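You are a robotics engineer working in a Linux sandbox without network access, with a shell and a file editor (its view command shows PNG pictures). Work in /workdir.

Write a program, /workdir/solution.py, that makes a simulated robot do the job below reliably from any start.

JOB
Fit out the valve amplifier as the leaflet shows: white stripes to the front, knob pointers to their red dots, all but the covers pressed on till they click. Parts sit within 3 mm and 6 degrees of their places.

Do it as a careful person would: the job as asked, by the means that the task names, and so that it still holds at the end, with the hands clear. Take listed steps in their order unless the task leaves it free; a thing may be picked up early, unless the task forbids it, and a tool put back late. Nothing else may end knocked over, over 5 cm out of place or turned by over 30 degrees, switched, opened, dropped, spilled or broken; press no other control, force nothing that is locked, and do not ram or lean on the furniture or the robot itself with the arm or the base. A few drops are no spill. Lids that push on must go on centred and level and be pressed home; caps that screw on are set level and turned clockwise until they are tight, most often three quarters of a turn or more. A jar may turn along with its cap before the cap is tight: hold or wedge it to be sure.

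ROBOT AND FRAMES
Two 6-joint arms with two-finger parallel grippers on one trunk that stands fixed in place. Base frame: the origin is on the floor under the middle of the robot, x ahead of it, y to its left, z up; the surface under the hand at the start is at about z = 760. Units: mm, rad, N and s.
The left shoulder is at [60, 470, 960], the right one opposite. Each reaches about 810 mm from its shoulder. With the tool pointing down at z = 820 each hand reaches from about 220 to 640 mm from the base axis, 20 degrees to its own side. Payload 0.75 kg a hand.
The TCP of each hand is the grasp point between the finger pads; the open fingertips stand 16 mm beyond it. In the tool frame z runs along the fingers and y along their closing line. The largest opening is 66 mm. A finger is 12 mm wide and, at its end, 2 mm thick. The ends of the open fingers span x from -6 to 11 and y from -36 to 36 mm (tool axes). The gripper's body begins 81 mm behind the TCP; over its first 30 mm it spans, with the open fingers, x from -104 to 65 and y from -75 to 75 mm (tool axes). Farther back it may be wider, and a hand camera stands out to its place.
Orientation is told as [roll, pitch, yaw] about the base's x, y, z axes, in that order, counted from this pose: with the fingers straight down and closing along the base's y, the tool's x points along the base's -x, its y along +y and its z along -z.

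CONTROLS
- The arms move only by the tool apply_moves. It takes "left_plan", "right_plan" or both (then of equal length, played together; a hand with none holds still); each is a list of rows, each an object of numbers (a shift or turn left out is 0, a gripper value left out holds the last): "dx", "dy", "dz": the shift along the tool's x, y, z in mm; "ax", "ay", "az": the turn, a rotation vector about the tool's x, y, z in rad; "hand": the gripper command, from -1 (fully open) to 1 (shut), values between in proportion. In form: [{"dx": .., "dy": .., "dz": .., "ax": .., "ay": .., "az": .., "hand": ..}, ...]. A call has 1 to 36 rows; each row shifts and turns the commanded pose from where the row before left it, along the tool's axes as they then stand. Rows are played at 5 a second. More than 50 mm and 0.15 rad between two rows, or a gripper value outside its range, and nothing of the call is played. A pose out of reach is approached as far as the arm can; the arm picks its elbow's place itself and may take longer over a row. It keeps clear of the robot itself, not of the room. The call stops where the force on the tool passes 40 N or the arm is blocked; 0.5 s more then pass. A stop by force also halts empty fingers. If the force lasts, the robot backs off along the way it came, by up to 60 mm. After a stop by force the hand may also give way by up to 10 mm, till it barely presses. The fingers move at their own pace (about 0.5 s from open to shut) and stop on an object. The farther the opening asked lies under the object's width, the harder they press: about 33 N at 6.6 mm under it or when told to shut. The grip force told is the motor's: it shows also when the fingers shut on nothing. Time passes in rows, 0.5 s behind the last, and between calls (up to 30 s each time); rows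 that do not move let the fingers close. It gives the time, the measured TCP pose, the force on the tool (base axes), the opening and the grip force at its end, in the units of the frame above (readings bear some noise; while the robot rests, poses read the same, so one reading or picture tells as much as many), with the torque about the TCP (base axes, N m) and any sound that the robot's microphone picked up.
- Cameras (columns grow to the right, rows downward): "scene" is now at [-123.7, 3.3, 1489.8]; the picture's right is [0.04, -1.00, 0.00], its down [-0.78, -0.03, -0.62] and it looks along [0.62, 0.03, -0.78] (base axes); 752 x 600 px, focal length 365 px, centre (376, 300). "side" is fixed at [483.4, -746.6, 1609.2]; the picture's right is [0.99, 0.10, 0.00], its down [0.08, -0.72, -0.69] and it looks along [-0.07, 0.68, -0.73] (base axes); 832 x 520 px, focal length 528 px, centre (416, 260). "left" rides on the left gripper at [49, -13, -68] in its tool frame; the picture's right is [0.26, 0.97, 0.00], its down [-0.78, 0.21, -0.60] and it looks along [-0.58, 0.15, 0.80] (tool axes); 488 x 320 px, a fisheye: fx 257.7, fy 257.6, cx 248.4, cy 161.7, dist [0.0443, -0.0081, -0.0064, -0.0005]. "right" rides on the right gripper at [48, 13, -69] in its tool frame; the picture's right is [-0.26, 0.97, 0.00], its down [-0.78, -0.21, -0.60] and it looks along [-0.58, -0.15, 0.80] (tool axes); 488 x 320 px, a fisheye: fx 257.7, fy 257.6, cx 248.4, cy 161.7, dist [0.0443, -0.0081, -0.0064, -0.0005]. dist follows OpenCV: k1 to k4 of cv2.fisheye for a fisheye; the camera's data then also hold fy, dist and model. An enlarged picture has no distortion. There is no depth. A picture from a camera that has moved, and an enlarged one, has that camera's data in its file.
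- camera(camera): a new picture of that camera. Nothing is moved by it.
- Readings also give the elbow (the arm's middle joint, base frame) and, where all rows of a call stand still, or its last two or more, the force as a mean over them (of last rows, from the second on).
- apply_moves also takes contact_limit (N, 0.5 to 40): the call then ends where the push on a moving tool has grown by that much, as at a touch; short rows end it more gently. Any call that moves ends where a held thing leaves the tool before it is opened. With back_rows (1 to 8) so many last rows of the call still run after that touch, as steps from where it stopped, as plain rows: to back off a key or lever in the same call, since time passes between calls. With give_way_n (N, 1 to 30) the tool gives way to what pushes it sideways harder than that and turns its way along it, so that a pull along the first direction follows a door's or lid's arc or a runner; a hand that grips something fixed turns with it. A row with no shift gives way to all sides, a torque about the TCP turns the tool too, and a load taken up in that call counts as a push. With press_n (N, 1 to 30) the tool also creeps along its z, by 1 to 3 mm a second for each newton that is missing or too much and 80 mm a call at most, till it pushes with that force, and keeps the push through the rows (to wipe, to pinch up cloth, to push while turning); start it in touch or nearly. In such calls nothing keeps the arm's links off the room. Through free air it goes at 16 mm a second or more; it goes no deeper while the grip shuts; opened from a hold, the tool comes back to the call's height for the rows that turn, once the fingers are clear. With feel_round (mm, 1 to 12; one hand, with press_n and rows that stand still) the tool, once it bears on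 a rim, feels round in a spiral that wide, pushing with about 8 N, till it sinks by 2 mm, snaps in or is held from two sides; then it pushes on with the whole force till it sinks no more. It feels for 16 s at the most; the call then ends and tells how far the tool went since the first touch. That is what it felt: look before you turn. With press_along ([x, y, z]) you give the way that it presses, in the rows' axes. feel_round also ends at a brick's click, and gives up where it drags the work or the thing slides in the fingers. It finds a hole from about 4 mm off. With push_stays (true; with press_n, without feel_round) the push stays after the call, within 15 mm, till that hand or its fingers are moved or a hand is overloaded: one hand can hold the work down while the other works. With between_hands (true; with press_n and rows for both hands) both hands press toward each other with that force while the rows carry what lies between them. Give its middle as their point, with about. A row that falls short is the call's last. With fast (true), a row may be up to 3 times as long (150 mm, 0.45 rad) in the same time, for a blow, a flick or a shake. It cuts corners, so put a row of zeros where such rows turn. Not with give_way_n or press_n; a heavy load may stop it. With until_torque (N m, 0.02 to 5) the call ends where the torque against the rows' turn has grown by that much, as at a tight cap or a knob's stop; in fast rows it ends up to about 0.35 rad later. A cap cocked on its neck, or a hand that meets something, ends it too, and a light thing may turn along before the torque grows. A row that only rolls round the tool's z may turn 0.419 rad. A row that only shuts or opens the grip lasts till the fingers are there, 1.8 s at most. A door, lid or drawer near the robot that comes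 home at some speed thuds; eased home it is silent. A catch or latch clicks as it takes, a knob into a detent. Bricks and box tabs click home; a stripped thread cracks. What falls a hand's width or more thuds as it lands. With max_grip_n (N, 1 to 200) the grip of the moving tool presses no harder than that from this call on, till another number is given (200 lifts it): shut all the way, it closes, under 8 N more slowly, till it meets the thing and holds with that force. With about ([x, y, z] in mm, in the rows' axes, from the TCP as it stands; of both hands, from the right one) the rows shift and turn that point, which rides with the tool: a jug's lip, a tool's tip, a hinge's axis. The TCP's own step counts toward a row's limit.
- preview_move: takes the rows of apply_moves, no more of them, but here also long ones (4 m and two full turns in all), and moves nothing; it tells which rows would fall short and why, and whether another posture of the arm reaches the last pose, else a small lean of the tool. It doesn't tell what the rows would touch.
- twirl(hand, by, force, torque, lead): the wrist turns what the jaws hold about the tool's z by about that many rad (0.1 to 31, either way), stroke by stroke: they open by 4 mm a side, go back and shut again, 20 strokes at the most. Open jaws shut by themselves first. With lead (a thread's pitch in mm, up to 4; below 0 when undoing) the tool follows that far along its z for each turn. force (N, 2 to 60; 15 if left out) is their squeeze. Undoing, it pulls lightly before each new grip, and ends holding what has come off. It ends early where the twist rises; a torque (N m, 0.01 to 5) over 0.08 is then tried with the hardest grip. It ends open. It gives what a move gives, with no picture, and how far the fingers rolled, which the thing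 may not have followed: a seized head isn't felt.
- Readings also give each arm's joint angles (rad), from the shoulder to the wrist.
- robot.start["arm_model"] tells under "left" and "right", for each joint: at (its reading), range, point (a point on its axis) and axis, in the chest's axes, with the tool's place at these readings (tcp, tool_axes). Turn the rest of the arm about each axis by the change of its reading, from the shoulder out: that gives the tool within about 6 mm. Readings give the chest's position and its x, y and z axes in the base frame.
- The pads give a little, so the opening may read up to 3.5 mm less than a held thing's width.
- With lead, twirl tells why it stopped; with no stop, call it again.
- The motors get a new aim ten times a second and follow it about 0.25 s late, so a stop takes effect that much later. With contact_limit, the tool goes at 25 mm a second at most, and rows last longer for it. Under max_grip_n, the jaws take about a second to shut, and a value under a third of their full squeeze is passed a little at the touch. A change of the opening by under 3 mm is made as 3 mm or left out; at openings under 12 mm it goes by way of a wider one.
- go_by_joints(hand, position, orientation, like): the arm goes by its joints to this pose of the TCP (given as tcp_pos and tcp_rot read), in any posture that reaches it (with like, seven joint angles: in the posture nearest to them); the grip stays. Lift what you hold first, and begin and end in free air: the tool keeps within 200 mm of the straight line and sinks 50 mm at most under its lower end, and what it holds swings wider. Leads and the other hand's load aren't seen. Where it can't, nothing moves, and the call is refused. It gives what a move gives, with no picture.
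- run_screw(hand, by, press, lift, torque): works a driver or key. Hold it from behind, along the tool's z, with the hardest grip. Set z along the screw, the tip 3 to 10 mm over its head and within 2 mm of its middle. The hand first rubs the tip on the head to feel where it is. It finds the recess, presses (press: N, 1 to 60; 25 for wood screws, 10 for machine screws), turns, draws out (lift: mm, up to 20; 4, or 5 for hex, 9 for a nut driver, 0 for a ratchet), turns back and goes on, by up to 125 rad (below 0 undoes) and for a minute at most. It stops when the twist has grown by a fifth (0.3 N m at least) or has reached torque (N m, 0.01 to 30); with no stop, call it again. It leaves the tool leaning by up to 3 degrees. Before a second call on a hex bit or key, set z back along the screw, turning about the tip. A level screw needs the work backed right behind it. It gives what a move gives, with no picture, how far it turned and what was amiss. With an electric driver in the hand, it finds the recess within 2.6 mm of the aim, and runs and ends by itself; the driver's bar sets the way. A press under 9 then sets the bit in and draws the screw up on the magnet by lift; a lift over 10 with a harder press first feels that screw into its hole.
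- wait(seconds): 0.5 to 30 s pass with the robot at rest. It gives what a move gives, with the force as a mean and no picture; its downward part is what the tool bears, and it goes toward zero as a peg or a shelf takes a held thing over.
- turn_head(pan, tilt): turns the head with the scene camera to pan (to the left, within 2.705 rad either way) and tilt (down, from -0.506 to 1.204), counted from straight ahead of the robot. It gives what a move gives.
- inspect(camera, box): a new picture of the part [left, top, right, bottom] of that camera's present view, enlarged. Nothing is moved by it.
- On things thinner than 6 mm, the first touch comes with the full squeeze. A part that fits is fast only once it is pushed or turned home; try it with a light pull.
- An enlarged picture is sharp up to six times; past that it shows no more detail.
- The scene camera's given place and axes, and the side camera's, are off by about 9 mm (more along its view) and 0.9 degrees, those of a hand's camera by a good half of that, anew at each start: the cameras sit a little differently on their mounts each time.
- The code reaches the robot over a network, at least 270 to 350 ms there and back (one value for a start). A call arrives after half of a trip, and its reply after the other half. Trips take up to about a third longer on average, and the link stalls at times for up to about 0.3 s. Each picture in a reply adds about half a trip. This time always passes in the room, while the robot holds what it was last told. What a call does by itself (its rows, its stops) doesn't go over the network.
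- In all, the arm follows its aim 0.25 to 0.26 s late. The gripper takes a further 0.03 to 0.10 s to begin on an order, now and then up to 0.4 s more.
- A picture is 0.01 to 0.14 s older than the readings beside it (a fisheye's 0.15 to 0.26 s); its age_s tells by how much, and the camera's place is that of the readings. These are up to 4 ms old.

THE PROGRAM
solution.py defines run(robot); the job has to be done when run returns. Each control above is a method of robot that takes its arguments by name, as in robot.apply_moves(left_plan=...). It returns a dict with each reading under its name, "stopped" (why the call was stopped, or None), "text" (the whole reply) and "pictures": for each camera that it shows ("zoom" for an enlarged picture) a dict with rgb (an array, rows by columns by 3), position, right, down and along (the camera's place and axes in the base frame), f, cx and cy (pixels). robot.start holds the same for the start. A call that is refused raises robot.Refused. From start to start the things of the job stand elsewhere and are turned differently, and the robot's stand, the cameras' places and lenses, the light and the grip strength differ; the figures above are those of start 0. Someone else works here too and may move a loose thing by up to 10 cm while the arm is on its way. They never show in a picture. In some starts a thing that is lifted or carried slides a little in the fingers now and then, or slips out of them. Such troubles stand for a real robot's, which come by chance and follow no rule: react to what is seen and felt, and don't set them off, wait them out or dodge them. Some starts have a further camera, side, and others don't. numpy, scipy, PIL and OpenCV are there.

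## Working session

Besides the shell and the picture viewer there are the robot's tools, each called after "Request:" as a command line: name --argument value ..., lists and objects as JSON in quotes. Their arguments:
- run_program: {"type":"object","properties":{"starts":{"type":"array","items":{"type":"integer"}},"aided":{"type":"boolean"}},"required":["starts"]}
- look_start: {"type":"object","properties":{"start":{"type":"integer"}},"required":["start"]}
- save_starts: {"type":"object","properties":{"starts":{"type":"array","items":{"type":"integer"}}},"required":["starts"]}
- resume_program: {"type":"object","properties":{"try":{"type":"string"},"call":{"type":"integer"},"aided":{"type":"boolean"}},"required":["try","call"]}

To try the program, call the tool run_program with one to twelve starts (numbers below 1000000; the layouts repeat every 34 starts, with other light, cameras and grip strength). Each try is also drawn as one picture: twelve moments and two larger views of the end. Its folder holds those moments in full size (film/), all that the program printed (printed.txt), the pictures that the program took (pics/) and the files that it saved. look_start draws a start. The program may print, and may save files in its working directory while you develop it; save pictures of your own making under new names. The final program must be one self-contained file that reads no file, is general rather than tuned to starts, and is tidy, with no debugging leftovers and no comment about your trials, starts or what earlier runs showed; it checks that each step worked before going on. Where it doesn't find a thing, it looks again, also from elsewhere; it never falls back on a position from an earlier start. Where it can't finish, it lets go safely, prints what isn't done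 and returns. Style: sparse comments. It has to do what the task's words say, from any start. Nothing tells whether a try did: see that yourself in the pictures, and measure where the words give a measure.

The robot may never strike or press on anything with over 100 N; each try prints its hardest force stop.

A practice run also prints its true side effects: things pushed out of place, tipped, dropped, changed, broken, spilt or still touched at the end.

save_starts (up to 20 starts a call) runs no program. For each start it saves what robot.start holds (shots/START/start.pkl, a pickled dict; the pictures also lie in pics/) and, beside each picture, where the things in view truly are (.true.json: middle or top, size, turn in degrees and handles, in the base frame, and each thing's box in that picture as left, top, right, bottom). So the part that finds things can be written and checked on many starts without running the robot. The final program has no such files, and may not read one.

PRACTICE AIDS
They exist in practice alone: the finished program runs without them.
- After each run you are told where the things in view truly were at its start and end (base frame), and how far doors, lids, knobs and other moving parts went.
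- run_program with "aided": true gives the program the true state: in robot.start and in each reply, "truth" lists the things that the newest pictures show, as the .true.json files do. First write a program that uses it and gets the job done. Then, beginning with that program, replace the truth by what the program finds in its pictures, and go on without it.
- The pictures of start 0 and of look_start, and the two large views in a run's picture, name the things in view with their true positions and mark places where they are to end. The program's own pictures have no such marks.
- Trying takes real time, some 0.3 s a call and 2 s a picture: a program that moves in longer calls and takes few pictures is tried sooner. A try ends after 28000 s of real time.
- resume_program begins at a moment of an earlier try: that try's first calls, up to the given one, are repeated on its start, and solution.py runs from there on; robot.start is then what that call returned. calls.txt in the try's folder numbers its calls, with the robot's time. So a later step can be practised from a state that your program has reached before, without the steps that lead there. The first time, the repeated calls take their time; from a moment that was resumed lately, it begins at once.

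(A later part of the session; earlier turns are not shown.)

```bash
cd /workdir && cat src/f_plan.py src/g_rig.py
```

```text
# ---------------------------------------------------------------- planning

Slot = namedtuple("Slot", "kind pose entry")
Grasps = namedtuple("Grasps", "poses costs")
Plan = namedtuple("Plan", "cost arm grasps meeting")

FACING_FRONT = shift(z=-12) @ turn(2, PI)
STEPS = [[Slot(kind, shift(*p) @ seat, entry) for p in places] for kind, places, seat, entry in (
    (COVER, TRANSFORMERS, shift(), 43),
    (CAPACITOR, SOCKETS[[2, 0]], FACING_FRONT, 12),
    (RECTIFIER, SOCKETS[[1]], FACING_FRONT, 12),
    (POWER, SOCKETS[[6, 5, 4, 3]], FACING_FRONT, 12),
    (DRIVER, SOCKETS[[8, 7]], FACING_FRONT, 12),
    (KNOB, SHAFTS, shift(z=2), 12),
    (SHIELD, SOCKETS[[7, 8]], shift(z=-13), 58))]

BEYOND_WORK_AREA = [block(shift(), (270, 600), (-900, 900), (0, 330)),
                    block(shift(), (60, 300), (430, 800), (0, 200)),
                    block(shift(), (80, 300), (-800, -480), (0, 90))]
PAD_X = 3.5
PLAY = {"pick": 13, "tight pick": 7, "place": 7, "handover": 13}
STAND_OFF = 55.0
HANDOVER_COST = 5.0

# Where the pads may lie: height on the part, and least and most degrees between the tool and a grasp from the top.
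HOLDS = {COVER: ((34, 0, 120), (14, 60, 180)),
         CAPACITOR: ((20, 45, 180), (31, 0, 180), (42, 0, 135), (53, 0, 120)),
         RECTIFIER: ((19, 90, 180), (50, 30, 150), (63, 0, 135), (77, 0, 120)),
         POWER: ((19, 45, 180), (39, 30, 135), (53, 0, 135), (66, 0, 120)),
         DRIVER: ((19, 45, 180), (37, 0, 105), (44, 0, 120)),
         KNOB: ((9, 0, 180),),
         SHIELD: ((13, 60, 180), (28, 30, 180), (42, 0, 150), (56, 0, 120))}


def opening_for(kind, purpose):
    return min(FULL_OPENING, 2 * kind.radius + PLAY[purpose])


@lru_cache
def all_grasps(kind):
    """Tool poses in the part's frame."""
    rows = np.array([(about, side, height, tilt, depth)
                     for about in range(0, 360, 90 if kind is COVER else 15)
                     for side in ((-13, 0, 13) if kind is COVER else (0,))
                     for height, least, most in HOLDS[kind]
                     for tilt in range(-165, 181, 15) if least <= abs(tilt) <= most
                     for depth in ((6, 11) if 30 < abs(tilt) < 150 or kind is KNOB else (8,))], float)
    about, side, height, tilt, depth = rows.T
    poses = turn(2, np.radians(about)) @ shift(side, 0, height) @ turn(1, PI - np.radians(tilt)) @ shift(-PAD_X, 0, -depth)
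    return Grasps(poses, 0.8 * (depth > 10) + abs(side) / 20)


@lru_cache
def gripper_cloud(opening, sweep=0):
    fingers, *body, _ = gripper_solids(shift(), opening, sweep)
    points = np.concatenate([fingers.surface(11)] + [solid.surface(17) for solid in body])
    return points, np.clip(-points[:, 2] / 25, 0, 4)


def clearance(arm, q, opening, solids, floor=MAT_Z, load=np.zeros((0, 3)), limit=12.0):
    """For each posture, how far the hand, its load and the forearm keep from the solids and the table."""
    links = arm.links(q + arm.offsets)
    tool = arm.base @ links[-1]
    points, margins = gripper_cloud(round(opening))
    points = apply(tool, np.r_[points, load])
    gaps = np.minimum(distance_to(solids, points, limit + 4), points[..., 2] - floor) - np.r_[margins, np.zeros(len(load))]
    spine = np.concatenate([apply(tool, np.arange(-200, -140, 25)[:, None] * Z),
                            apply(arm.base @ links[2], np.arange(0, 301, 30)[:, None] * Z)], 1)
    return np.minimum(gaps.min(1), np.minimum(distance_to(solids, spine, limit + 50), spine[..., 2] - floor).min(1) - 50)


def tightness(gap, least):
    return np.where(gap < least, np.inf, (np.maximum(least + 5 - gap, 0) / 2) ** 2)


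def awkwardness(q):
    margin = joint_margin(q)
    return np.where(margin < 0, np.inf, (np.maximum(0.25 - margin, 0) / 0.2) ** 2)


def way_out(tool):
    """The steepest way up that leaves a part between the open fingers untouched."""
    across = tool[..., :3, 1]
    return unit(Z - across[..., 2:] * across)


def moved(pose, offset):
    return shift(*np.moveaxis(offset, -1, 0)) @ pose


def access_costs(arm, tools, lift, opening, solids, floor):
    """What it costs to come down to these tool poses."""
    up = way_out(tools)
    low, high = arm.joints_for(tools), arm.joints_for(moved(tools, lift * up))
    costs = np.maximum(awkwardness(low), awkwardness(high))
    costs[(abs(low - high).max(1) > 0.8) | (tools[:, 2, 2] > 0.05) | (up[:, 2] < 0.8)] = np.inf
    for rise in (0, 12):
        open_ = np.flatnonzero(costs < np.inf)
        if len(open_):
            q = arm.joints_for(moved(tools[open_], rise * up[open_]))
            costs[open_] += tightness(clearance(arm, q, opening, solids, floor, limit=7), 0.7) * (0.3 if rise else 0.7)
    return costs


def pick_costs(arm, part, grasps, solids, purpose):
    tools = part.pose @ grasps
    lowest = min(solid.surface(6)[:, 2].min() for solid in part.solids())
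    costs = access_costs(arm, tools, 40, opening_for(part.kind, purpose), solids, MAT_Z if lowest > 3 else 0)
    return costs + 1.5 * (1 + tools[:, 2, 2]) + 6 * tools[:, 2, 1] ** 2 + 2.5 * (purpose == "tight pick")


def pick_options(arm, part, solids):
    poses, costs = all_grasps(part.kind)
    if part.kind is not COVER and not part.upright:
        poses = turn(2, np.arctan2(part.pose[2, 1], part.pose[2, 0])) @ poses
    costs = costs + np.minimum(*(pick_costs(arm, part, poses, solids, purpose) for purpose in ("pick", "tight pick")))
    return Grasps(poses[costs < np.inf], costs[costs < np.inf])


def seat_poses(slot):
    count = {COVER: 4, SHIELD: 24}.get(slot.kind, 1)
    return slot.pose @ turn(2, np.arange(count) * 2 * PI / count)


def hidden_by_hand(tools, opening, points, eye):
    """For each tool pose, whether the hand hides each of the points from the eye."""
    rays = points[..., None, :] + unit(eye - points)[..., None, :] * RAY_STEPS[2:29, None]
    local = apply(inverse(tools), rays.reshape(*rays.shape[:-3], -1, 3))
    return (distance_to(gripper_solids(shift(), opening), local, 5.0) < 1).reshape(len(tools), *rays.shape[-3:-1]).any(2)


def hands_cost(kind, first, second):
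    """What it costs for the two hands to hold the part at once, for each pair of grasps."""
    relative = inverse(first)[:, None] @ second
    facing = relative[..., 2, 2]
    width = 2 * kind.radius
    sweep = opening_for(kind, "handover") - width
    points, margins = gripper_cloud(width, sweep)
    solids = gripper_solids(shift(), width, sweep)
    gaps = np.where(facing < 0.3, 12.0, 0)
    for chosen in (points[:, 2] > -10, points[:, 2] <= -10):
        for poses in (relative, inverse(relative)):
            open_ = gaps >= 3
            found = distance_to(solids, apply(poses[open_], points[chosen]), 22.0) - 3 * margins[chosen]
            gaps[open_] = np.minimum(gaps[open_], found.min(1))
    return HANDOVER_COST + tightness(gaps, 3) + 0.7 * (1 + facing)


def shortlist(grasps, count, rng):
    best = np.argsort(grasps.costs + 3 * rng.random(len(grasps.costs)))[:count]
    best = best[grasps.costs[best] < np.inf]
    return Grasps(grasps.poses[best], grasps.costs[best])


def cheapest_chain(layers, links):
    totals, choices = layers[0].costs, []
    for link, layer in zip(links, layers[1:]):
        choices.append((totals[:, None] + link).argmin(0))
        totals = (totals[:, None] + link).min(0) + layer.costs
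    chain = [totals.argmin()]
    for choice in choices[::-1]:
        chain.insert(0, choice[chain[0]])
    return totals.min(), chain


class Planner:
    """Finds the grasps, and the handovers between them, that bring a part to one slot."""

    def __init__(self, arms, slot, solids, eye, rng):
        self.arms, self.slot, self.kind, self.solids, self.eye, self.rng = arms, slot, slot.kind, solids, eye, rng
        count = 5000
        middle = (arms[0].base[1, 3] + arms[1].base[1, 3]) / 2
        self.aloft = shift(*rng.uniform([-70, middle - 130, 170], [70, middle + 130, 310], (count, 3)).T)
        self.aloft[:, :3, :3] = Rotation.from_quat(rng.normal(size=(count, 4))).as_matrix()
        self.aloft = self.aloft @ shift(z=-self.kind.length / 2)
        self.endings = {}

    def other(self, arm):
        return self.arms[arm is self.arms[0]]

    def seat_costs(self, arm, tools):
        kind, slot = self.kind, self.slot
        costs = access_costs(arm, tools, slot.entry + 18, opening_for(kind, "place"), self.solids, MAT_Z)
        costs += (2 if kind is COVER else 4) * np.arccos(np.clip(-tools[:, 2, 2], -1, 1)) ** 2
        open_ = costs < np.inf
        if open_.any():
            front = slot.pose[:3, 3] + (kind.radius + 1) * circle(PI + np.array([-0.9, -0.2, 0.2, 0.9])) + 15 * Z
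            costs[open_] += 4 * hidden_by_hand(tools[open_], 2 * kind.radius, front, self.eye).mean(1)
        return costs

    def place_costs(self, arm, grasps):
        """The cost of each grasp for each of the ways that the part may sit."""
        tools = (seat_poses(self.slot) @ grasps[:, None]).reshape(-1, 4, 4)
        _, first, same = np.unique(tools.reshape(-1, 16).round(2) + 0.0, axis=0, return_index=True, return_inverse=True)
        return self.seat_costs(arm, tools[first])[same.ravel()].reshape(len(grasps), -1)

    def ending(self, arm):
        if arm not in self.endings:
            poses, costs = all_grasps(self.kind)
            self.endings[arm] = Grasps(poses, costs + self.place_costs(arm, poses).min(1))
        return self.endings[arm]

    def meeting(self, giver, held, taker, grasp):
        """A pose of the part in the air at which both hands can hold it."""
        hands, costs = [], self.aloft[:, 2, 3] / 100
        for arm, tool in ((giver, held), (taker, grasp)):
            near, far = (arm.joints_for(self.aloft @ tool @ shift(z=-back)) for back in (0, STAND_OFF))
            costs = costs + awkwardness(near) + awkwardness(far) + 0.25 * abs(near[:, 3]) + 0.1 * abs(near[:, 5])
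            costs[abs(near - far).max(1) > 0.6] = np.inf
            hands.append((arm, near, far))
        best = np.argsort(costs)[:60]
        best = best[costs[best] < np.inf]
        for arm, near, far in hands:
            for q in (near, far):
                if len(best):
                    best = best[clearance(arm, q[best], FULL_OPENING, self.solids, limit=26) > 25]
        for i in best:
            if clearance(taker, hands[1][1][[i]], FULL_OPENING, arm_solids(giver, hands[0][1][i]), limit=31)[0] > 30:
                return self.aloft[i]
        return None

    def direct(self, arm, start):
        costs = start.costs + self.place_costs(arm, start.poses).min(1)
        return Plan(costs.min(), arm, [start.poses[costs.argmin()]], None)

    def relay(self, arm, start, handovers):
        hands = [arm, self.other(arm)] * 2
        size = 80 if handovers == 1 else 25
        layers = [shortlist(start, size, self.rng),
                  *(shortlist(all_grasps(self.kind), 150, self.rng) for _ in range(handovers - 1)),
                  shortlist(self.ending(hands[handovers]), size if len(start.costs) > 1 or handovers > 1 else 2000, self.rng)]
        if len(layers[-1].costs):
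            links = [hands_cost(self.kind, a.poses, b.poses) for a, b in zip(layers, layers[1:])]
            for _ in range(40):
                cost, chain = cheapest_chain(layers, links)
                if cost == np.inf:
                    break
                grasps = [layer.poses[i] for layer, i in zip(layers, chain)]
                for k in reversed(range(handovers)):
                    meeting = self.meeting(hands[k], grasps[k], hands[k + 1], grasps[k + 1])
                    if meeting is None:
                        links[k][chain[k], chain[k + 1]] = np.inf
                        break
                else:
                    return Plan(cost, arm, grasps, meeting)
        return Plan(np.inf, arm, [], None)

    def plan(self, starts, keyed):
        """starts holds, for each arm, the grasps that it may begin with."""
        starts = {arm: start for arm, start in starts.items() if len(start.costs)}
        best = Plan(np.inf, None, [], None)
        for handovers in range(0 if keyed else 1, 4):
            for arm, start in starts.items():
                if best.cost > start.costs.min() + handovers * (HANDOVER_COST + 1):
                    plan = self.relay(arm, start, handovers) if handovers else self.direct(arm, start)
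                    best = plan if plan.cost < best.cost else best
        return best if best.cost < np.inf else None

    def showing(self, arm, held):
        """A posture in which the scene camera sees the side of the held part where its mark should be."""
        height, normal = (self.kind.length + 1, Z) if self.kind is KNOB else (19, X)
        spots = apply(self.aloft, height * Z + (9 if self.kind is KNOB else 16) * circle(np.array([-0.5, -0.2, 0, 0.2, 0.5])))
        facing = (unit(self.eye - spots[:, 2]) * (self.aloft[:, :3, :3] @ normal)).sum(1)
        q = arm.joints_for(self.aloft @ held)
        costs = awkwardness(q) + 0.5 * abs(q - arm.q).max(1) + np.where(facing > 0.6, -4 * facing, np.inf)
        best = np.argsort(costs)[:120]
        costs = costs[best] + 6 * hidden_by_hand(self.aloft[best] @ held, 2 * self.kind.radius, spots[best], self.eye).mean(1)
        costs[clearance(arm, q[best], FULL_OPENING, self.solids, limit=36) < 35] = np.inf
        return q[best[costs.argmin()]] if costs.min() < np.inf else None


def joint_line(arm, a, b, stride=32.0):
    poses = arm.pose_at(np.linspace(a, b, 9))
    length = norm(np.diff(poses[:, :3, 3], axis=0)).sum()
    swing = sum(norm(nudge_of(step)[3:]) for step in inverse(poses[:-1]) @ poses[1:])
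    return np.linspace(a, b, int(max(length / stride, swing / 12.5, abs(b - a).max() / 0.13)) + 2)[1:]


def route(arm, goal, opening, solids, load):
    """Joint angles that lead up, across and down to the goal, as low as is safe; None if there is no such way."""
    def gaps(q):
        return clearance(arm, q, opening, solids, load=load, limit=17)

    def column(q):
        path = arm.joints_for(shift(z=np.arange(0, 281, 20)) @ arm.pose_at(q))
        path[0] = q
        free = gaps(path)
        sound = (joint_margin(path) > -0.1) & (free > min(free[0] - 1.5, 6))
        sound[1:] &= abs(np.diff(path, axis=0)).max(1) < 0.4
        top = np.argmin(np.r_[True, sound[1:], False])
        return path, np.flatnonzero(free[:top] > min(16, free[:top].max() - 1))

    (rise, exits), (fall, entries) = column(arm.q), column(goal)
    pairs = sorted(((i, j) for i in exits.tolist() for j in entries.tolist()), key=lambda pair: sum(pair) + max(pair))
    raised = np.array([(arm.q[0] + goal[0]) / 2, -0.35, 1.45, *(arm.q[3:] + goal[3:]) / 2])
    for vias in ([], [raised], [np.r_[arm.q[0], raised[1:3], arm.q[3:]], np.r_[goal[0], raised[1:3], goal[3:]]]):
        for i, j in pairs:
            corners = [rise[i], *vias, fall[j]]
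            across = np.concatenate([joint_line(arm, a, b) for a, b in zip(corners, corners[1:])])
            free = gaps(np.r_[rise[[i]], (np.r_[rise[[i]], across[:-1]] + across) / 2, across])
            if free.min() > min(16, free[0] - 1, free[-1] - 1):
                return np.concatenate([rise[1:i + 1], rise[[i] * (i > 0)], across, fall[[j] * (j > 0)], fall[:j][::-1]])
    return None


# ---------------------------------------------------------------- moving and looking

TABLE_Z = 760.0
PARK = np.array([-0.1, -0.45, 1.9, 0, 1.55, 0])
# Azimuth, tilt and spin of the tool, and its distance from the chassis.
CALIBRATION_VIEWS = ((0, 0.15, 0, 200), (0.6, 0.45, -0.3, 150), (0.2, 0.5, -1.5, 150), (-0.3, 0.75, -2.6, 170),
                     (-0.6, 0.6, -0.6, 130), (-0.7, 0.3, 0.4, 130), (-0.1, 0.5, 1.5, 130), (0, 0.6, 0, 200))


class Setback(Exception):
    """A step did not work out; the part is tried again."""


class Rig:
    """The robot, with its arms and cameras calibrated against the chassis."""

    def __init__(self, robot):
        self.robot = robot
        self.arms = [Arm(name, robot.start) for name in ("left", "right")]
        self.rng = np.random.default_rng(1)
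        self.loose, self.fitted, self.rings = [], [], []
        self.scene = None
        self.clicked = False

    def other(self, arm):
        return self.arms[arm is self.arms[0]]

    def things(self, but=None):
        return CHASSIS + self.rings + [s for part in self.loose + self.fitted if part is not but for s in part.solids()]

    def obstacles(self, but=None):
        return self.things(but) + BEYOND_WORK_AREA

    def take(self, reply):
        for arm in self.arms:
            arm.read(reply)
        heard = [line for line in reply["text"].splitlines() if line.startswith("heard")]
        self.clicked |= any("snap" in line or "click" in line for line in heard)
        return reply

    def play(self, arm, rows, **options):
        """Plays the rows and tells whether they ran to their end."""
        for first in range(0, len(rows), 36):
            reply = self.take(self.robot.apply_moves(**{arm.name + "_plan": rows[first:first + 36]}, **options))
            if reply["stopped"]:
                arm.restart(arm.links(arm.q)[-1])
                return False
        return True

    def follow(self, arm, path, free=True, **options):
        done = self.play(arm, arm.rows(arm.aims_along(path)), **options)
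        if done and free:
            self.note_servo(arm, path)  #dbg
            arm.track_command()
        return done

    def glide(self, arm, pose, stride=8.0, **options):
        start = arm.pose
        way = nudge_of(inverse(start) @ pose)
        count = int(max(norm(way[:3]) / stride, norm(way[3:]) / 6)) + 2
        path = arm.joints_for(np.array([start @ nudge(way * (i + 1) / count) for i in range(count)]))
        if abs(np.diff(np.r_[[arm.q], path], axis=0)).max() > 0.6:
            raise Setback("the wrist cannot follow")
        return self.follow(arm, path, **options)

    def settle(self, arm, pose, point=np.zeros(3), within=0.8, weights=(1, 1, 0.5), tries=3):
        """Repeats a short move until this point of the tool is where it should be."""
        for _ in range(tries):
            if norm((apply(arm.pose, point) - apply(pose, point)) * weights) < within:
                break
            self.glide(arm, pose)
        self.say("settled", _, apply(arm.pose, point) - apply(pose, point))  #dbg

    def grip(self, arm, opening):
        self.play(arm, [{"hand": float(1 - 2 * opening / FULL_OPENING)}])

    def body(self, arm):
        load = arm.part.kind.solids(arm.pose @ arm.hold) if arm.part else []
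        return gripper_solids(arm.pose, arm.width + 2) + arm_solids(arm, arm.q) + load

    def travel(self, arm, q):
        load = [s.surface(9) for s in arm.part.kind.solids(arm.hold)] if arm.part else [np.zeros((0, 3))]
        path = route(arm, q, arm.width + 2, self.obstacles() + self.body(self.other(arm)), np.concatenate(load))
        if path is None:
            raise Setback("no free way")
        if not self.follow(arm, path) or abs(arm.q - q).max() > 0.15:
            raise Setback("the arm was stopped on its way")

    def park(self, arm):
        if abs(arm.q - PARK).max() > 0.1:
            self.travel(arm, PARK)

    def look(self, arm=None, at=None, size=None):
        """A picture from this arm's camera or else the scene camera; enlarged if a place and a size are given."""
        lens, name = (arm.lens, arm.name) if arm else (self.scene, "scene")
        if arm:
            lens.pose = arm.pose @ arm.mount
        if at is None:
            picture = self.robot.camera(camera=name)["pictures"][name]
        else:
            half = min(size / 2 / norm(at - lens.pose[:3, 3]) * lens.focal[0], lens.size[1] / 2)
            half = half * (np.ones(2) if arm else lens.size / lens.size[1])
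            middle = np.clip(lens.project(at), half, lens.size - half)
            box = [int(edge) for edge in np.r_[middle - half, middle + half]]
            picture = self.robot.inspect(camera=name, box=box)["pictures"]["zoom"]
        view = View(picture)
        view.pose, view.camera = lens.pose, name
        for each in self.arms:
            hand = gripper_solids(each.pose, each.width + 2)
            view.robot += hand[:1] if each is arm else hand + arm_solids(each, each.q)
        self.note_view(view, picture)  #dbg
        return view

    def start_up(self):
        for arm in self.arms:
            command = arm.links(arm.aims_along([PARK])[0])[-1]
            pose = arm.shoulder @ command
            angles = Rotation.from_matrix(pose[:3, :3] @ TOOL_DOWN).as_euler("xyz")
            self.take(self.robot.go_by_joints(hand=arm.name, position=pose[:3, 3].tolist(), orientation=angles.tolist(),
                                              like=np.insert(PARK, 2, 0).tolist()))
            arm.restart(command)
        to_chassis = self.find_chassis()
        for arm in self.arms:
            arm.base = to_chassis @ arm.shoulder
        for arm in self.arms:
            self.calibrate_arm(arm)

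    def find_chassis(self):
        """Locates the scene camera and returns the rough pose of the robot's base."""
        for pan in (0.0, 0.3, -0.3):
            self.take(self.robot.turn_head(pan=pan, tilt=0.9))
            self.scene = View(self.robot.camera(camera="scene")["pictures"]["scene"])
            ahead = np.array([430, 600 * pan, TABLE_Z + SOCKET_Z])
            match = match_sockets(socket_candidates(self.look(None, ahead, 450), ahead, (200, 290)), 1000)
            if match is None:
                continue
            model, spots = (points[:, :2] @ [1, 1j] for points in match)
            yaw = np.angle(np.vdot(model - model.mean(), spots - spots.mean()))
            origin = spots.mean() - np.exp(1j * yaw) * model.mean()
            to_chassis = inverse(shift(origin.real, origin.imag, TABLE_Z) @ turn(2, yaw))
            self.scene.pose = to_chassis @ self.scene.told
            view = self.look(None, SOCKET_Z * Z, 220)
            if locate_camera(view):
                self.scene.pose = view.pose
                return to_chassis
        raise Setback("the amplifier was not found")

    def calibrate_arm(self, arm):
        base, mount, sightings = arm.base, arm.mount, []
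        outward = turn(2, np.arctan2(-base[1, 3], -base[0, 3])) @ turn(1, -np.arange(0, 0.7, 0.05))
        for azimuth, tilt, spin, distance in CALIBRATION_VIEWS:
            tools = outward @ turn(2, azimuth * arm.side) @ turn(1, PI - tilt) @ turn(2, spin * arm.side)
            sight = (tools @ arm.mount)[:, :3, :3] @ unit(np.array([0, -0.25, 1]))
            distances = np.maximum(distance, 110 / np.maximum(-sight[:, 2:], 0.3))
            postures = arm.joints_for(moved(tools, SOCKET_Z * Z - sight * distances))
            postures = postures[joint_margin(postures) > 0]
            if len(postures) and self.follow(arm, joint_line(arm, arm.q, postures[0])):
                view = self.look(arm)
                if marks := locate_camera(view):
                    sightings.append((arm.q, view, *marks))
                    calibrate(arm, sightings, base, mount)
        self.follow(arm, joint_line(arm, arm.q, PARK))
        self.say("cal", len(sightings), calibrate(arm, sightings, base, mount))  #dbg
        if len(sightings) < 4:
            raise Setback(f"the {arm.name} camera did not see the amplifier")

    def viewpoint(self, arm, eye, target):
        along = unit(target - eye)
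        right = unit(np.cross(along, Y))
        cameras = frame(np.c_[right, np.cross(along, right), along], eye) @ turn(2, np.arange(48) * PI / 24) @ turn(0, -0.2)
        q = arm.joints_for(cameras @ inverse(arm.mount))
        costs = abs(q[:, 3]) + 0.4 * abs(q[:, 5]) + awkwardness(q)
        costs[clearance(arm, q, arm.width, self.obstacles(), floor=110, limit=31) < 30] = np.inf
        return q[costs.argmin()] if costs.min() < np.inf else None

    def look_around(self, arm, target, eyes):
        views = []
        self.park(self.other(arm))
        for eye in eyes:
            q = self.viewpoint(arm, target + np.multiply(eye, [1, arm.side, 1]), target)
            if q is not None:
                self.travel(arm, q)
                if arm.width < FULL_OPENING - 4:
                    self.grip(arm, FULL_OPENING)
                views.append(self.look(arm))
        self.park(arm)
        return views
```

```bash
cd /workdir && cat src/h_job.py dev/debug.py dev/e6.py dev/lib.py
```

```text
# ---------------------------------------------------------------- the job

SURVEY_EYES = ((-60, 150, 280), (120, 20, 300), (0, 0, 310), (90, -150, 280), (-130, -120, 270))
PAD = shift(PAD_X, 0, 8)


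class Job(Rig):
    def survey_views(self):
        for arm in self.arms:
            self.park(arm)
        views = [self.look(None, np.array([10, y, 30.0]), 360) for y in (330, 0, -300)]
        for arm in self.arms:
            views += self.look_around(arm, np.array([0, 280 * arm.side, 20.0]), SURVEY_EYES)
        return views

    def measure(self, part, cameras, axes, spread):
        """Fits the part to new pictures; cameras maps each arm (None: the scene) to how far it may be off."""
        views = []
        for arm, slack in cameras.items():
            views.append(self.look(arm, part.centre, 0.6 * part.kind.length + 60 if arm else 200))
            views[-1].slack = slack
        solids = self.things(part)
        for wider in (1, 2.5):
            fit = fit_edges(part.kind, part.pose, views, solids, axes, wider * np.array(spread))
            self.note_fit(part, fit, views)  #dbg
            if fit.share > 0.3:
                return adopt_fit(part, fit, solids)
        return None

    def holding(self, arm, kind):
        return abs(arm.width + 1.5 - 2 * kind.radius) < 3.5 or kind is RECTIFIER and 26 < arm.width < 36

    def check_hold(self, arm):
        """Measures how the part lies in the hand; tells whether its mark was seen."""
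        part = arm.part
        if not self.holding(arm, part.kind):
            raise Setback("the part slipped out")
        part.pose = arm.pose @ arm.hold
        marked = self.measure(part, {arm: 1.0, None: 0.2}, arm.pose @ PAD, (2, 1.5, 2, 2, 5, 2))
        if marked is None:
            raise Setback("the part is not where the hand took it")
        arm.hold = inverse(arm.pose) @ part.pose
        return marked

    def pick(self, arm, part, grasp):
        solids = self.obstacles(part)
        purpose = min(("pick", "tight pick"), key=lambda each: pick_costs(arm, part, grasp[None], solids, each)[0])
        tool = part.pose @ grasp
        top = max(solid.surface(6)[:, 2].max() for solid in part.solids())
        up = way_out(tool)
        self.park(self.other(arm))
        self.grip(arm, opening_for(part.kind, purpose))
        self.travel(arm, arm.joints_for(moved(tool, up * max(35, top - tool[2, 3] + 28))))
        before = part.pose
        spread = (3, 3, 1, 1, 1, 5) if part.upright else (3, 3, 1, 3, 3, 6)
        if self.measure(part, {arm: 0.1, None: 2.0}, shift(*part.centre), spread) is None:
            raise Setback("the part is no longer there")
        change = axis_change(part.kind, before, part.pose)
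        if norm((change @ tool - tool)[:3, 3]) > 6:
            self.say("moved", (change @ tool - tool)[:3, 3])  #dbg
            return
        tool = change @ tool
        self.glide(arm, moved(tool, up * max(12, top - tool[2, 3] + 19)))
        self.glide(arm, tool, 6, contact_limit=22)
        self.say("pick", purpose, nudge_of(inverse(tool) @ arm.pose))  #dbg
        if norm((arm.pose - tool)[:3, 3]) < 5:
            self.settle(arm, tool, within=1.3, tries=2)
            self.grip(arm, 0)
        self.say("width", arm.width)  #dbg
        if not self.holding(arm, part.kind):
            self.grip(arm, opening_for(part.kind, purpose))
            self.glide(arm, moved(arm.pose, 45 * up))
            raise Setback("the grasp failed")
        self.loose.remove(part)
        arm.part, arm.hold = part, centred(part.kind, inverse(arm.pose) @ part.pose)
        self.glide(arm, moved(arm.pose, 30 * Z), 6)
        self.check_hold(arm)

    def hand_over(self, giver, grasp, meeting):
        part, taker = giver.part, self.other(giver)
        opening = opening_for(part.kind, "handover")
        self.park(taker)
        self.travel(giver, giver.joints_for(meeting @ inverse(giver.hold)))
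        self.grip(taker, opening)
        self.travel(taker, taker.joints_for(meeting @ grasp @ shift(z=-STAND_OFF)))
        part.pose = giver.pose @ giver.hold
        if not self.holding(giver, part.kind):
            raise Setback("the part slipped out")
        if self.measure(part, {taker: 0.1, giver: 1.5, None: 1.5}, giver.pose @ PAD, (2, 2, 2, 2, 5, 2)) is None:
            raise Setback("the part is not where the hand took it")
        giver.hold = inverse(giver.pose) @ part.pose
        tool = axis_change(part.kind, meeting, part.pose) @ meeting @ grasp
        self.glide(taker, tool @ shift(z=-28))
        self.glide(taker, tool, 6, contact_limit=22)
        self.say("meet", nudge_of(inverse(tool) @ taker.pose))  #dbg
        if norm((taker.pose - tool)[:3, 3]) < 7:
            self.settle(taker, tool, within=1.3, weights=1, tries=2)
            self.grip(taker, 0)
        self.say("widths", giver.width, taker.width)  #dbg
        keeper, leaver = (taker, giver) if self.holding(taker, part.kind) else (giver, taker)
        hold = centred(part.kind, inverse(keeper.pose) @ giver.pose @ giver.hold)
        keeper.part, keeper.hold, leaver.part = part, hold, None
        self.grip(leaver, opening)
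        self.glide(leaver, leaver.pose @ shift(z=-STAND_OFF))
        self.park(leaver)
        self.check_hold(keeper)

    def press(self, arm, forces):
        """Pushes the held part straight down with growing force until it clicks."""
        start, trim = arm.pose, 0
        for force in forces:
            q = arm.joints_for(shift(z=arm.pose[2, 3] - start[2, 3]) @ start)
            trim = trim + 0.6 * (q - arm.q)
            load = arm.load_from(q, arm.hold[:3, 3], force * Z)
            arm.heading = np.clip(-load / 0.3, -1, 1)
            aim = q + trim - arm.lag(q, load)
            done = self.play(arm, arm.rows(np.linspace(arm.aim, aim, 4)[1:]) + [{}, {}])
            self.note_press(arm, force, start)  #dbg
            if self.clicked or not done or norm((arm.pose - start)[:2, 3]) > 5:
                break
        arm.heading = np.zeros(6)
        self.play(arm, arm.rows(np.linspace(arm.aim, arm.q - arm.lag(arm.q), 4)[1:]))

    def place(self, arm, slot, seat):
        """Lowers the held part into its slot and presses it home; tells whether it is in."""
        def tool(height):
            return shift(z=height) @ seat @ inverse(arm.hold)

        def height():
            return (arm.pose @ arm.hold)[2, 3] - seat[2, 3]

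        part = arm.part
        self.park(self.other(arm))
        self.travel(arm, arm.joints_for(tool(slot.entry + 16)))
        self.clicked = False
        for attempt in range(8):
            if attempt % 2 == 0:
                self.check_hold(arm)
                if joint_margin(arm.joints_for(tool(slot.entry))) < -0.05 or not part.keyed:
                    return False
            self.glide(arm, tool(slot.entry + 6), 5)
            self.glide(arm, tool(slot.entry + 3))
            self.settle(arm, tool(slot.entry + 2.5), arm.hold[:3, 3], weights=(1, 1, 0.2))
            self.glide(arm, tool(slot.entry - 4.5), 2.5, free=False)
            self.say("probe", attempt, nudge_of(inverse(shift(z=slot.entry) @ seat) @ arm.pose @ arm.hold), arm.force)  #dbg
            if height() < slot.entry - 2.7:
                break
            self.glide(arm, tool(slot.entry + 12), 5)
        else:
            return False
        self.glide(arm, tool(1), 4, free=False, contact_limit=20)
        self.say("down", nudge_of(inverse(seat) @ arm.pose @ arm.hold), arm.force)  #dbg
        if not self.clicked:
            self.press(arm, (4,) if part.kind is COVER else (7, 14, 20, 26, 32))
        self.grip(arm, opening_for(part.kind, "place"))
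        arm.part, part.pose = None, seat
        self.fitted.append(part)
        self.glide(arm, moved(arm.pose, max(30, seat[2, 3] + part.kind.length - arm.pose[2, 3] + 28) * Z))
        self.say("PLACED", part.kind.name, self.clicked)  #dbg
        return True

    def choose(self, slot, last_slot):
        """The loose parts of the slot's kind, those first that suit it best."""
        planners = [Planner(self.arms, each, self.obstacles(), self.scene.pose[:3, 3], self.rng) for each in (slot, last_slot)]
        ranked = []
        for part in self.loose:
            if part.kind is slot.kind:
                starts = {arm: start for arm in self.arms if len((start := pick_options(arm, part, self.obstacles(part))).costs)}
                if starts:
                    here, there = (min(min(planner.direct(arm, start).cost, start.costs.min() + 8) for arm, start in starts.items())
                                   for planner in planners)
                    ranked.append((here - 0.8 * there + 3 * part.failures, part, starts))
        for _, part, starts in sorted(ranked, key=lambda entry: entry[0]):
            if plan := planners[0].plan(starts, part.keyed):
                return part, plan, planners[0]
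        raise Setback("no such part is within reach")

    def fit_slot(self, slot, last_slot):
        while not any(arm.part for arm in self.arms):
            part, plan, planner = self.choose(slot, last_slot)
            self.note_plan(part, plan)  #dbg
            self.pick(plan.arm, part, plan.grasps[0])
        for _ in range(7):
            arm = next(arm for arm in self.arms if arm.part)
            for _ in range(3):
                if not part.keyed and (q := planner.showing(arm, inverse(arm.hold))) is not None:
                    self.travel(arm, q)
                    self.check_hold(arm)
            held = inverse(arm.hold)[None]
            plan = planner.plan({arm: Grasps(held, np.zeros(1))}, part.keyed)
            if plan is None:
                raise Setback("no way to its place")
            self.note_plan(part, plan)  #dbg
            if plan.meeting is not None:
                self.hand_over(arm, plan.grasps[1], plan.meeting)
            elif self.place(arm, slot, seat_poses(slot)[planner.place_costs(arm, held).argmin()]):
                return
        raise Setback("it would not go in")


def axis_change(kind, before, after):
    """The least motion that takes a part from one pose to another, ignoring a round part's spin."""
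    if kind is COVER:
        return after @ inverse(before)
    swing = Rotation.from_rotvec(np.cross(before[:3, 2], after[:3, 2])).as_matrix()
    return frame(swing, after[:3, 3] - swing @ before[:3, 3])


def centred(kind, hold):
    """The pose that a part takes in the tool's frame as the fingers shut on it."""
    pivot = apply(hold, apply(inverse(hold), PAD[:3, 3]) * Z)
    if kind is COVER:
        face = hold[:3, abs(hold[1, :3]).argmax()]
        swing = np.cross(face * np.sign(face[1]), Y)
    else:
        swing = np.cross(hold[:3, 2], unit(hold[:3, 2] * [1, 0, 1]))
    return shift(*pivot * [1, 0, 1]) @ nudge(np.r_[0, 0, 0, 100 * swing]) @ shift(*-pivot) @ hold


import pickle,time,traceback
np.set_printoptions(suppress=True,linewidth=200)
def from_truth(views,truth,W):
    K={k.name:k for k in(COVER,CAPACITOR,RECTIFIER,POWER,DRIVER,KNOB,SHIELD)};parts=[];A=[];B=[]
    truth=[t for t in truth if t['name'] in K]
    for t in sorted(truth,key=lambda t:(t['tilt']>30,t['size'][2])):
        k=K[t['name']];c=apply(W,t['centre'])
        if A:
            w=1/(norm(np.array(A)-c)+50)**2;c=c+w@(np.array(B)-A)/w.sum()*[1,1,0]
        vs=[v for v in views if v.inside(v.project(c),15) and (v.dist is None or norm(v.pose[:3,3]-c)<520)];S=CHASSIS+[s for p in parts for s in p.solids()]
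        if t['tilt']<30:
            f=fit_edges(k,shift(*c)@turn(2,np.radians(t['yaw']))@shift(z=-k.length/2),vs,S,shift(*c),np.array([4,4,1,1,1,3.]))
        else:
            fs=[fit_edges(k,shift(*c)@turn(2,h)@turn(1,np.radians(t['tilt']))@shift(z=-k.length/2),vs[:4],S,shift(*c),np.array([2,2,1,2,2,12.])) for h in np.arange(16)*PI/8]
            f=max(fs,key=lambda f:f.share);f=fit_edges(k,f.pose,vs,S,shift(*c),np.array([2,2,1,3,3,5.]))
        p=Part(k,f.pose);adopt_fit(p,f,S);p.share=f.share;p.truth=t;parts.append(p)
        if t['tilt']<30:A.append(apply(W,t['centre']));B.append(p.centre)
    return parts
class Spy:
    def __init__(s,robot,job):s.r=robot;s.job=job;s.start=robot.start;s.Refused=robot.Refused;s.last=robot.start;s.truth=robot.start.get('truth')
    def __getattr__(s,n):
        def f(**k):
            r=getattr(s.r,n)(**k)
            if 't' in r:s.last=r
            if r.get('truth'):s.truth=r['truth']
            if n in('apply_moves','go_by_joints'):
                ex=[l for l in r['text'].split('\n') if not l.startswith(('t:','left_','right_','chest','head','stops so far','left joints','right joints'))]
                if ex:s.job.say('TEXT',*ex)
            return r
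        return f
class Debug(Job):
    def __init__(s,robot):
        s.f=open('notes.txt','w');s.log=[];s.fits=[];s.servo=[];s.presses=[];s.extra={};s.t0=time.process_time()
        super().__init__(Spy(robot,s))
    def say(s,*a):
        print(' '.join(f"[{s.robot.last['t']:.0f}|{time.process_time()-s.t0:.0f}] {' '.join(str(np.round(x,2 if np.size(x)==1 else 1) if isinstance(x,(np.ndarray,float,np.floating)) else x) for x in a)}".split()),file=s.f,flush=True)
    def note_view(s,v,pic):
        pic=dict(pic);pic['jpg']=cv2.imencode('.jpg',pic.pop('rgb'),[cv2.IMWRITE_JPEG_QUALITY,96,cv2.IMWRITE_JPEG_SAMPLING_FACTOR,cv2.IMWRITE_JPEG_SAMPLING_FACTOR_444])[1];v.n=len(s.log)
        s.log.append(dict(cam=v.camera,tag=[f.name for f in traceback.extract_stack()[-6:-2]],t=s.robot.last['t'],pic=pic,pose=v.pose,tools=[b.pose for b in s.arms],qs=[b.q for b in s.arms],widths=[b.width for b in s.arms],truth=s.robot.truth))
    def note_fit(s,part,fit,views):
        m=''
        if part.kind not in(COVER,SHIELD) and fit.count:
            sc,w=mark_contrast(part.kind,fit,s.things(part));m=f'mark {(sc.argmax()+180)%360-180} {sc.max():.2f}'
        s.say(' fit',len(s.fits),nudge_of(inverse(part.pose)@fit.pose),fit.share,fit.count,m,*[norm((p-fit.pose)[:3,3]) for p in fit.by_view.values()])
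        s.fits.append(dict(kind=part.kind.name,start=part.pose,pose=fit.pose,views=[v.n for v in views],slack=[v.slack for v in views],by={v.n:p for v,p in fit.by_view.items()},others=[(p.kind.name,p.pose) for p in s.loose+s.fitted if p is not part]))
    def note_servo(s,a,path):
        s.servo.append(dict(arm=a.name,q=a.q,aim=a.aim,heading=a.heading,step=path[-1]-path[max(len(path)-2,0)],goal=path[-1],t=s.robot.last['t'],err=nudge_of(inverse(a.pose_at(path[-1]))@a.pose),werr=(a.pose-a.pose_at(path[-1]))[:3,3],n=len(path),load=a.part and a.part.kind.name,F=a.force,T=s.robot.last[a.name+'_ft_torque']))
    def note_press(s,a,force,start):
        s.presses.append(dict(arm=a.name,q=a.q,aim=a.aim,heading=a.heading,force=force,F=a.force,T=s.robot.last[a.name+'_ft_torque'],hold=a.hold,start=start,pose=a.pose))
        s.say('  press',force,(a.pose-start)[:3,3],nudge_of(a.pose@inverse(start))[3:],'F',a.force)
    def note_plan(s,part,plan):
        s.say('PLAN',part.kind.name,part.centre,'up' if part.upright else 'lying',part.keyed,plan.arm.name,plan.cost,*[f'h{apply(g,PAD[:3,3])[2]:.0f}/t{np.degrees(np.arccos(np.clip(-g[2,2],-1,1))):.0f}' for g in plan.grasps])
    def truthW(s):
        o=np.mean([a.base[:3,3]-a.shoulder[:3,3] for a in s.arms],0);return shift(o[0],o[1],-760)
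    def save(s):
        pickle.dump(dict(log=s.log,fits=s.fits,servo=s.servo,presses=s.presses,W=s.truthW(),arms=[(a.base,a.offsets,a.mount) for a in s.arms],truth=s.robot.start.get('truth'),**s.extra),open('log.pkl','wb'))
def run(robot):
    s=Debug(robot)
    try:
        s.start_up();s.look();th=s.robot.truth;views=s.survey_views();s.loose=from_truth(views,th,s.truthW())
        s.extra['parts']=[(p.kind.name,p.pose,p.keyed,p.share,p.truth) for p in s.loose]
        for step in STEPS:
            for slot in step:
                try:s.fit_slot(slot,step[-1])
                except Setback as e:
                    s.say('SETBACK',slot.kind.name,e)
                    if any(a.part for a in s.arms):return
    except Exception:s.say(traceback.format_exc());raise
    finally:s.save()
import glob,pickle,sys,os,time
for f in sorted(glob.glob('/workdir/src/*.py'))+['/workdir/dev/debug.py']: exec(compile(open(f).read(),f,'exec'))
np.set_printoptions(precision=2,suppress=True,linewidth=200)
KINDS_BY={k.name:k for k in(COVER,CAPACITOR,RECTIFIER,POWER,DRIVER,KNOB,SHIELD)}
START0=pickle.load(open('/workdir/shots/0/start.pkl','rb'))
class Entry(dict):
    def __missing__(e,k):
        assert k=='v',k
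        if 'jpg' in e['pic']:e['pic']['rgb']=cv2.imdecode(e['pic']['jpg'],1)
        v=e['v']=View(e['pic']);v.pose=e['pose'];v.camera=e['cam']
        for a,T,w,q in zip(e['A'],e['tools'],e['widths'],e['qs']):
            h=gripper_solids(T,w+2);v.robot+=h[:1] if a.name==e['cam'] else h+arm_solids(a,q)
        return v
def load(run):
    D=pickle.load(open(f'/workdir/runs/{run}/log.pkl','rb'));D['A']=[Arm(n,START0) for n in('left','right')]
    for a,x in zip(D['A'],D['arms']):a.base,a.offsets,a.mount=x;a.q=PARK;a.restart(a.links(PARK)[-1])
    D['log']=[Entry(e,A=D['A']) for e in D['log']]
    return D
def survey_of(D):return [e['v'] for e in D['log'] if e['tag']=='survey' or 'survey_views' in e['tag']]
def sheet(ims,n,name,w=None):
    if w:ims=[cv2.resize(i,(w,int(w*i.shape[0]/i.shape[1])),interpolation=cv2.INTER_AREA) for i in ims]
    H=max(i.shape[0] for i in ims);W=max(i.shape[1] for i in ims)
    ims=[np.pad(i,((0,H-i.shape[0]),(0,W-i.shape[1]),(0,0))) for i in ims];ims+=[ims[0]*0]*(-len(ims)%n)
    cv2.imwrite('/workdir/v/'+name,np.vstack([np.hstack(ims[i:i+n]) for i in range(0,len(ims),n)])[:,:,::-1].clip(0,255).astype('u1'))
def overlay(v,items,solids=[],crop=None,out=400):
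    im=v.rgb;o=np.zeros(2);k=1
    if crop is not None:
        c,size=crop;uv=v.project(c);h=size/2/norm(c-v.pose[:3,3])*v.focal[0];o=uv-h;k=out/2/h
        im=cv2.warpAffine(im,np.array([[k,0,-o[0]*k],[0,k,-o[1]*k]]),(out,out),flags=cv2.INTER_CUBIC)
    im=np.ascontiguousarray(im.clip(0,255).astype('u1'))
    for kind,pose in items:
        p=apply(pose,kind.outline(apply(inverse(pose),v.pose[:3,3]))[0]);p=p[in_sight(v,p,solids)]
        for u in (v.project(p)-o)*k:cv2.circle(im,tuple(int(x*8) for x in u),6,(0,255,0),-1,cv2.LINE_AA,3)
    return im
sys.path.insert(0,'/workdir/dev');import kin
def plot(series,w=620,h=330,title='',line=False):
    im=np.full((h,w,3),255,'u1');P=np.concatenate([np.c_[x,y] for x,y in series]);lo,hi=P.min(0),P.max(0);d=(hi-lo)*.06+1e-9;lo,hi=lo-d,hi+d
    f=lambda x,y:(int((x-lo[0])/(hi[0]-lo[0])*w),int(h-(y-lo[1])/(hi[1]-lo[1])*h))
    for ax in(0,1):
        st=10**np.floor(np.log10((hi-lo)[ax]/3));st*=5 if (hi-lo)[ax]/st>20 else 2 if (hi-lo)[ax]/st>10 else 1
        for v in np.arange(np.ceil(lo[ax]/st),hi[ax]/st)*st:
            a,b=(f(v,lo[1]),f(v,hi[1])) if ax==0 else (f(lo[0],v),f(hi[0],v));cv2.line(im,a,b,(220,220,220));cv2.putText(im,f'{v:g}',(a[0]+1,a[1]-2),0,.35,(0,0,0))
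    for (x,y),c in zip(series,[(220,0,0),(0,0,220),(0,160,0),(220,140,0),(160,0,160),(0,160,160),(0,0,0),(120,120,120)]*5):
        for i,p in enumerate(zip(x,y)):
            cv2.circle(im,f(*p),2,c,-1)
            if line and i:cv2.line(im,f(x[i-1],y[i-1]),f(*p),c)
    cv2.putText(im,title,(40,14),0,.5,(0,0,0));cv2.rectangle(im,(0,0),(w-1,h-1),(0,0,0));return im
```

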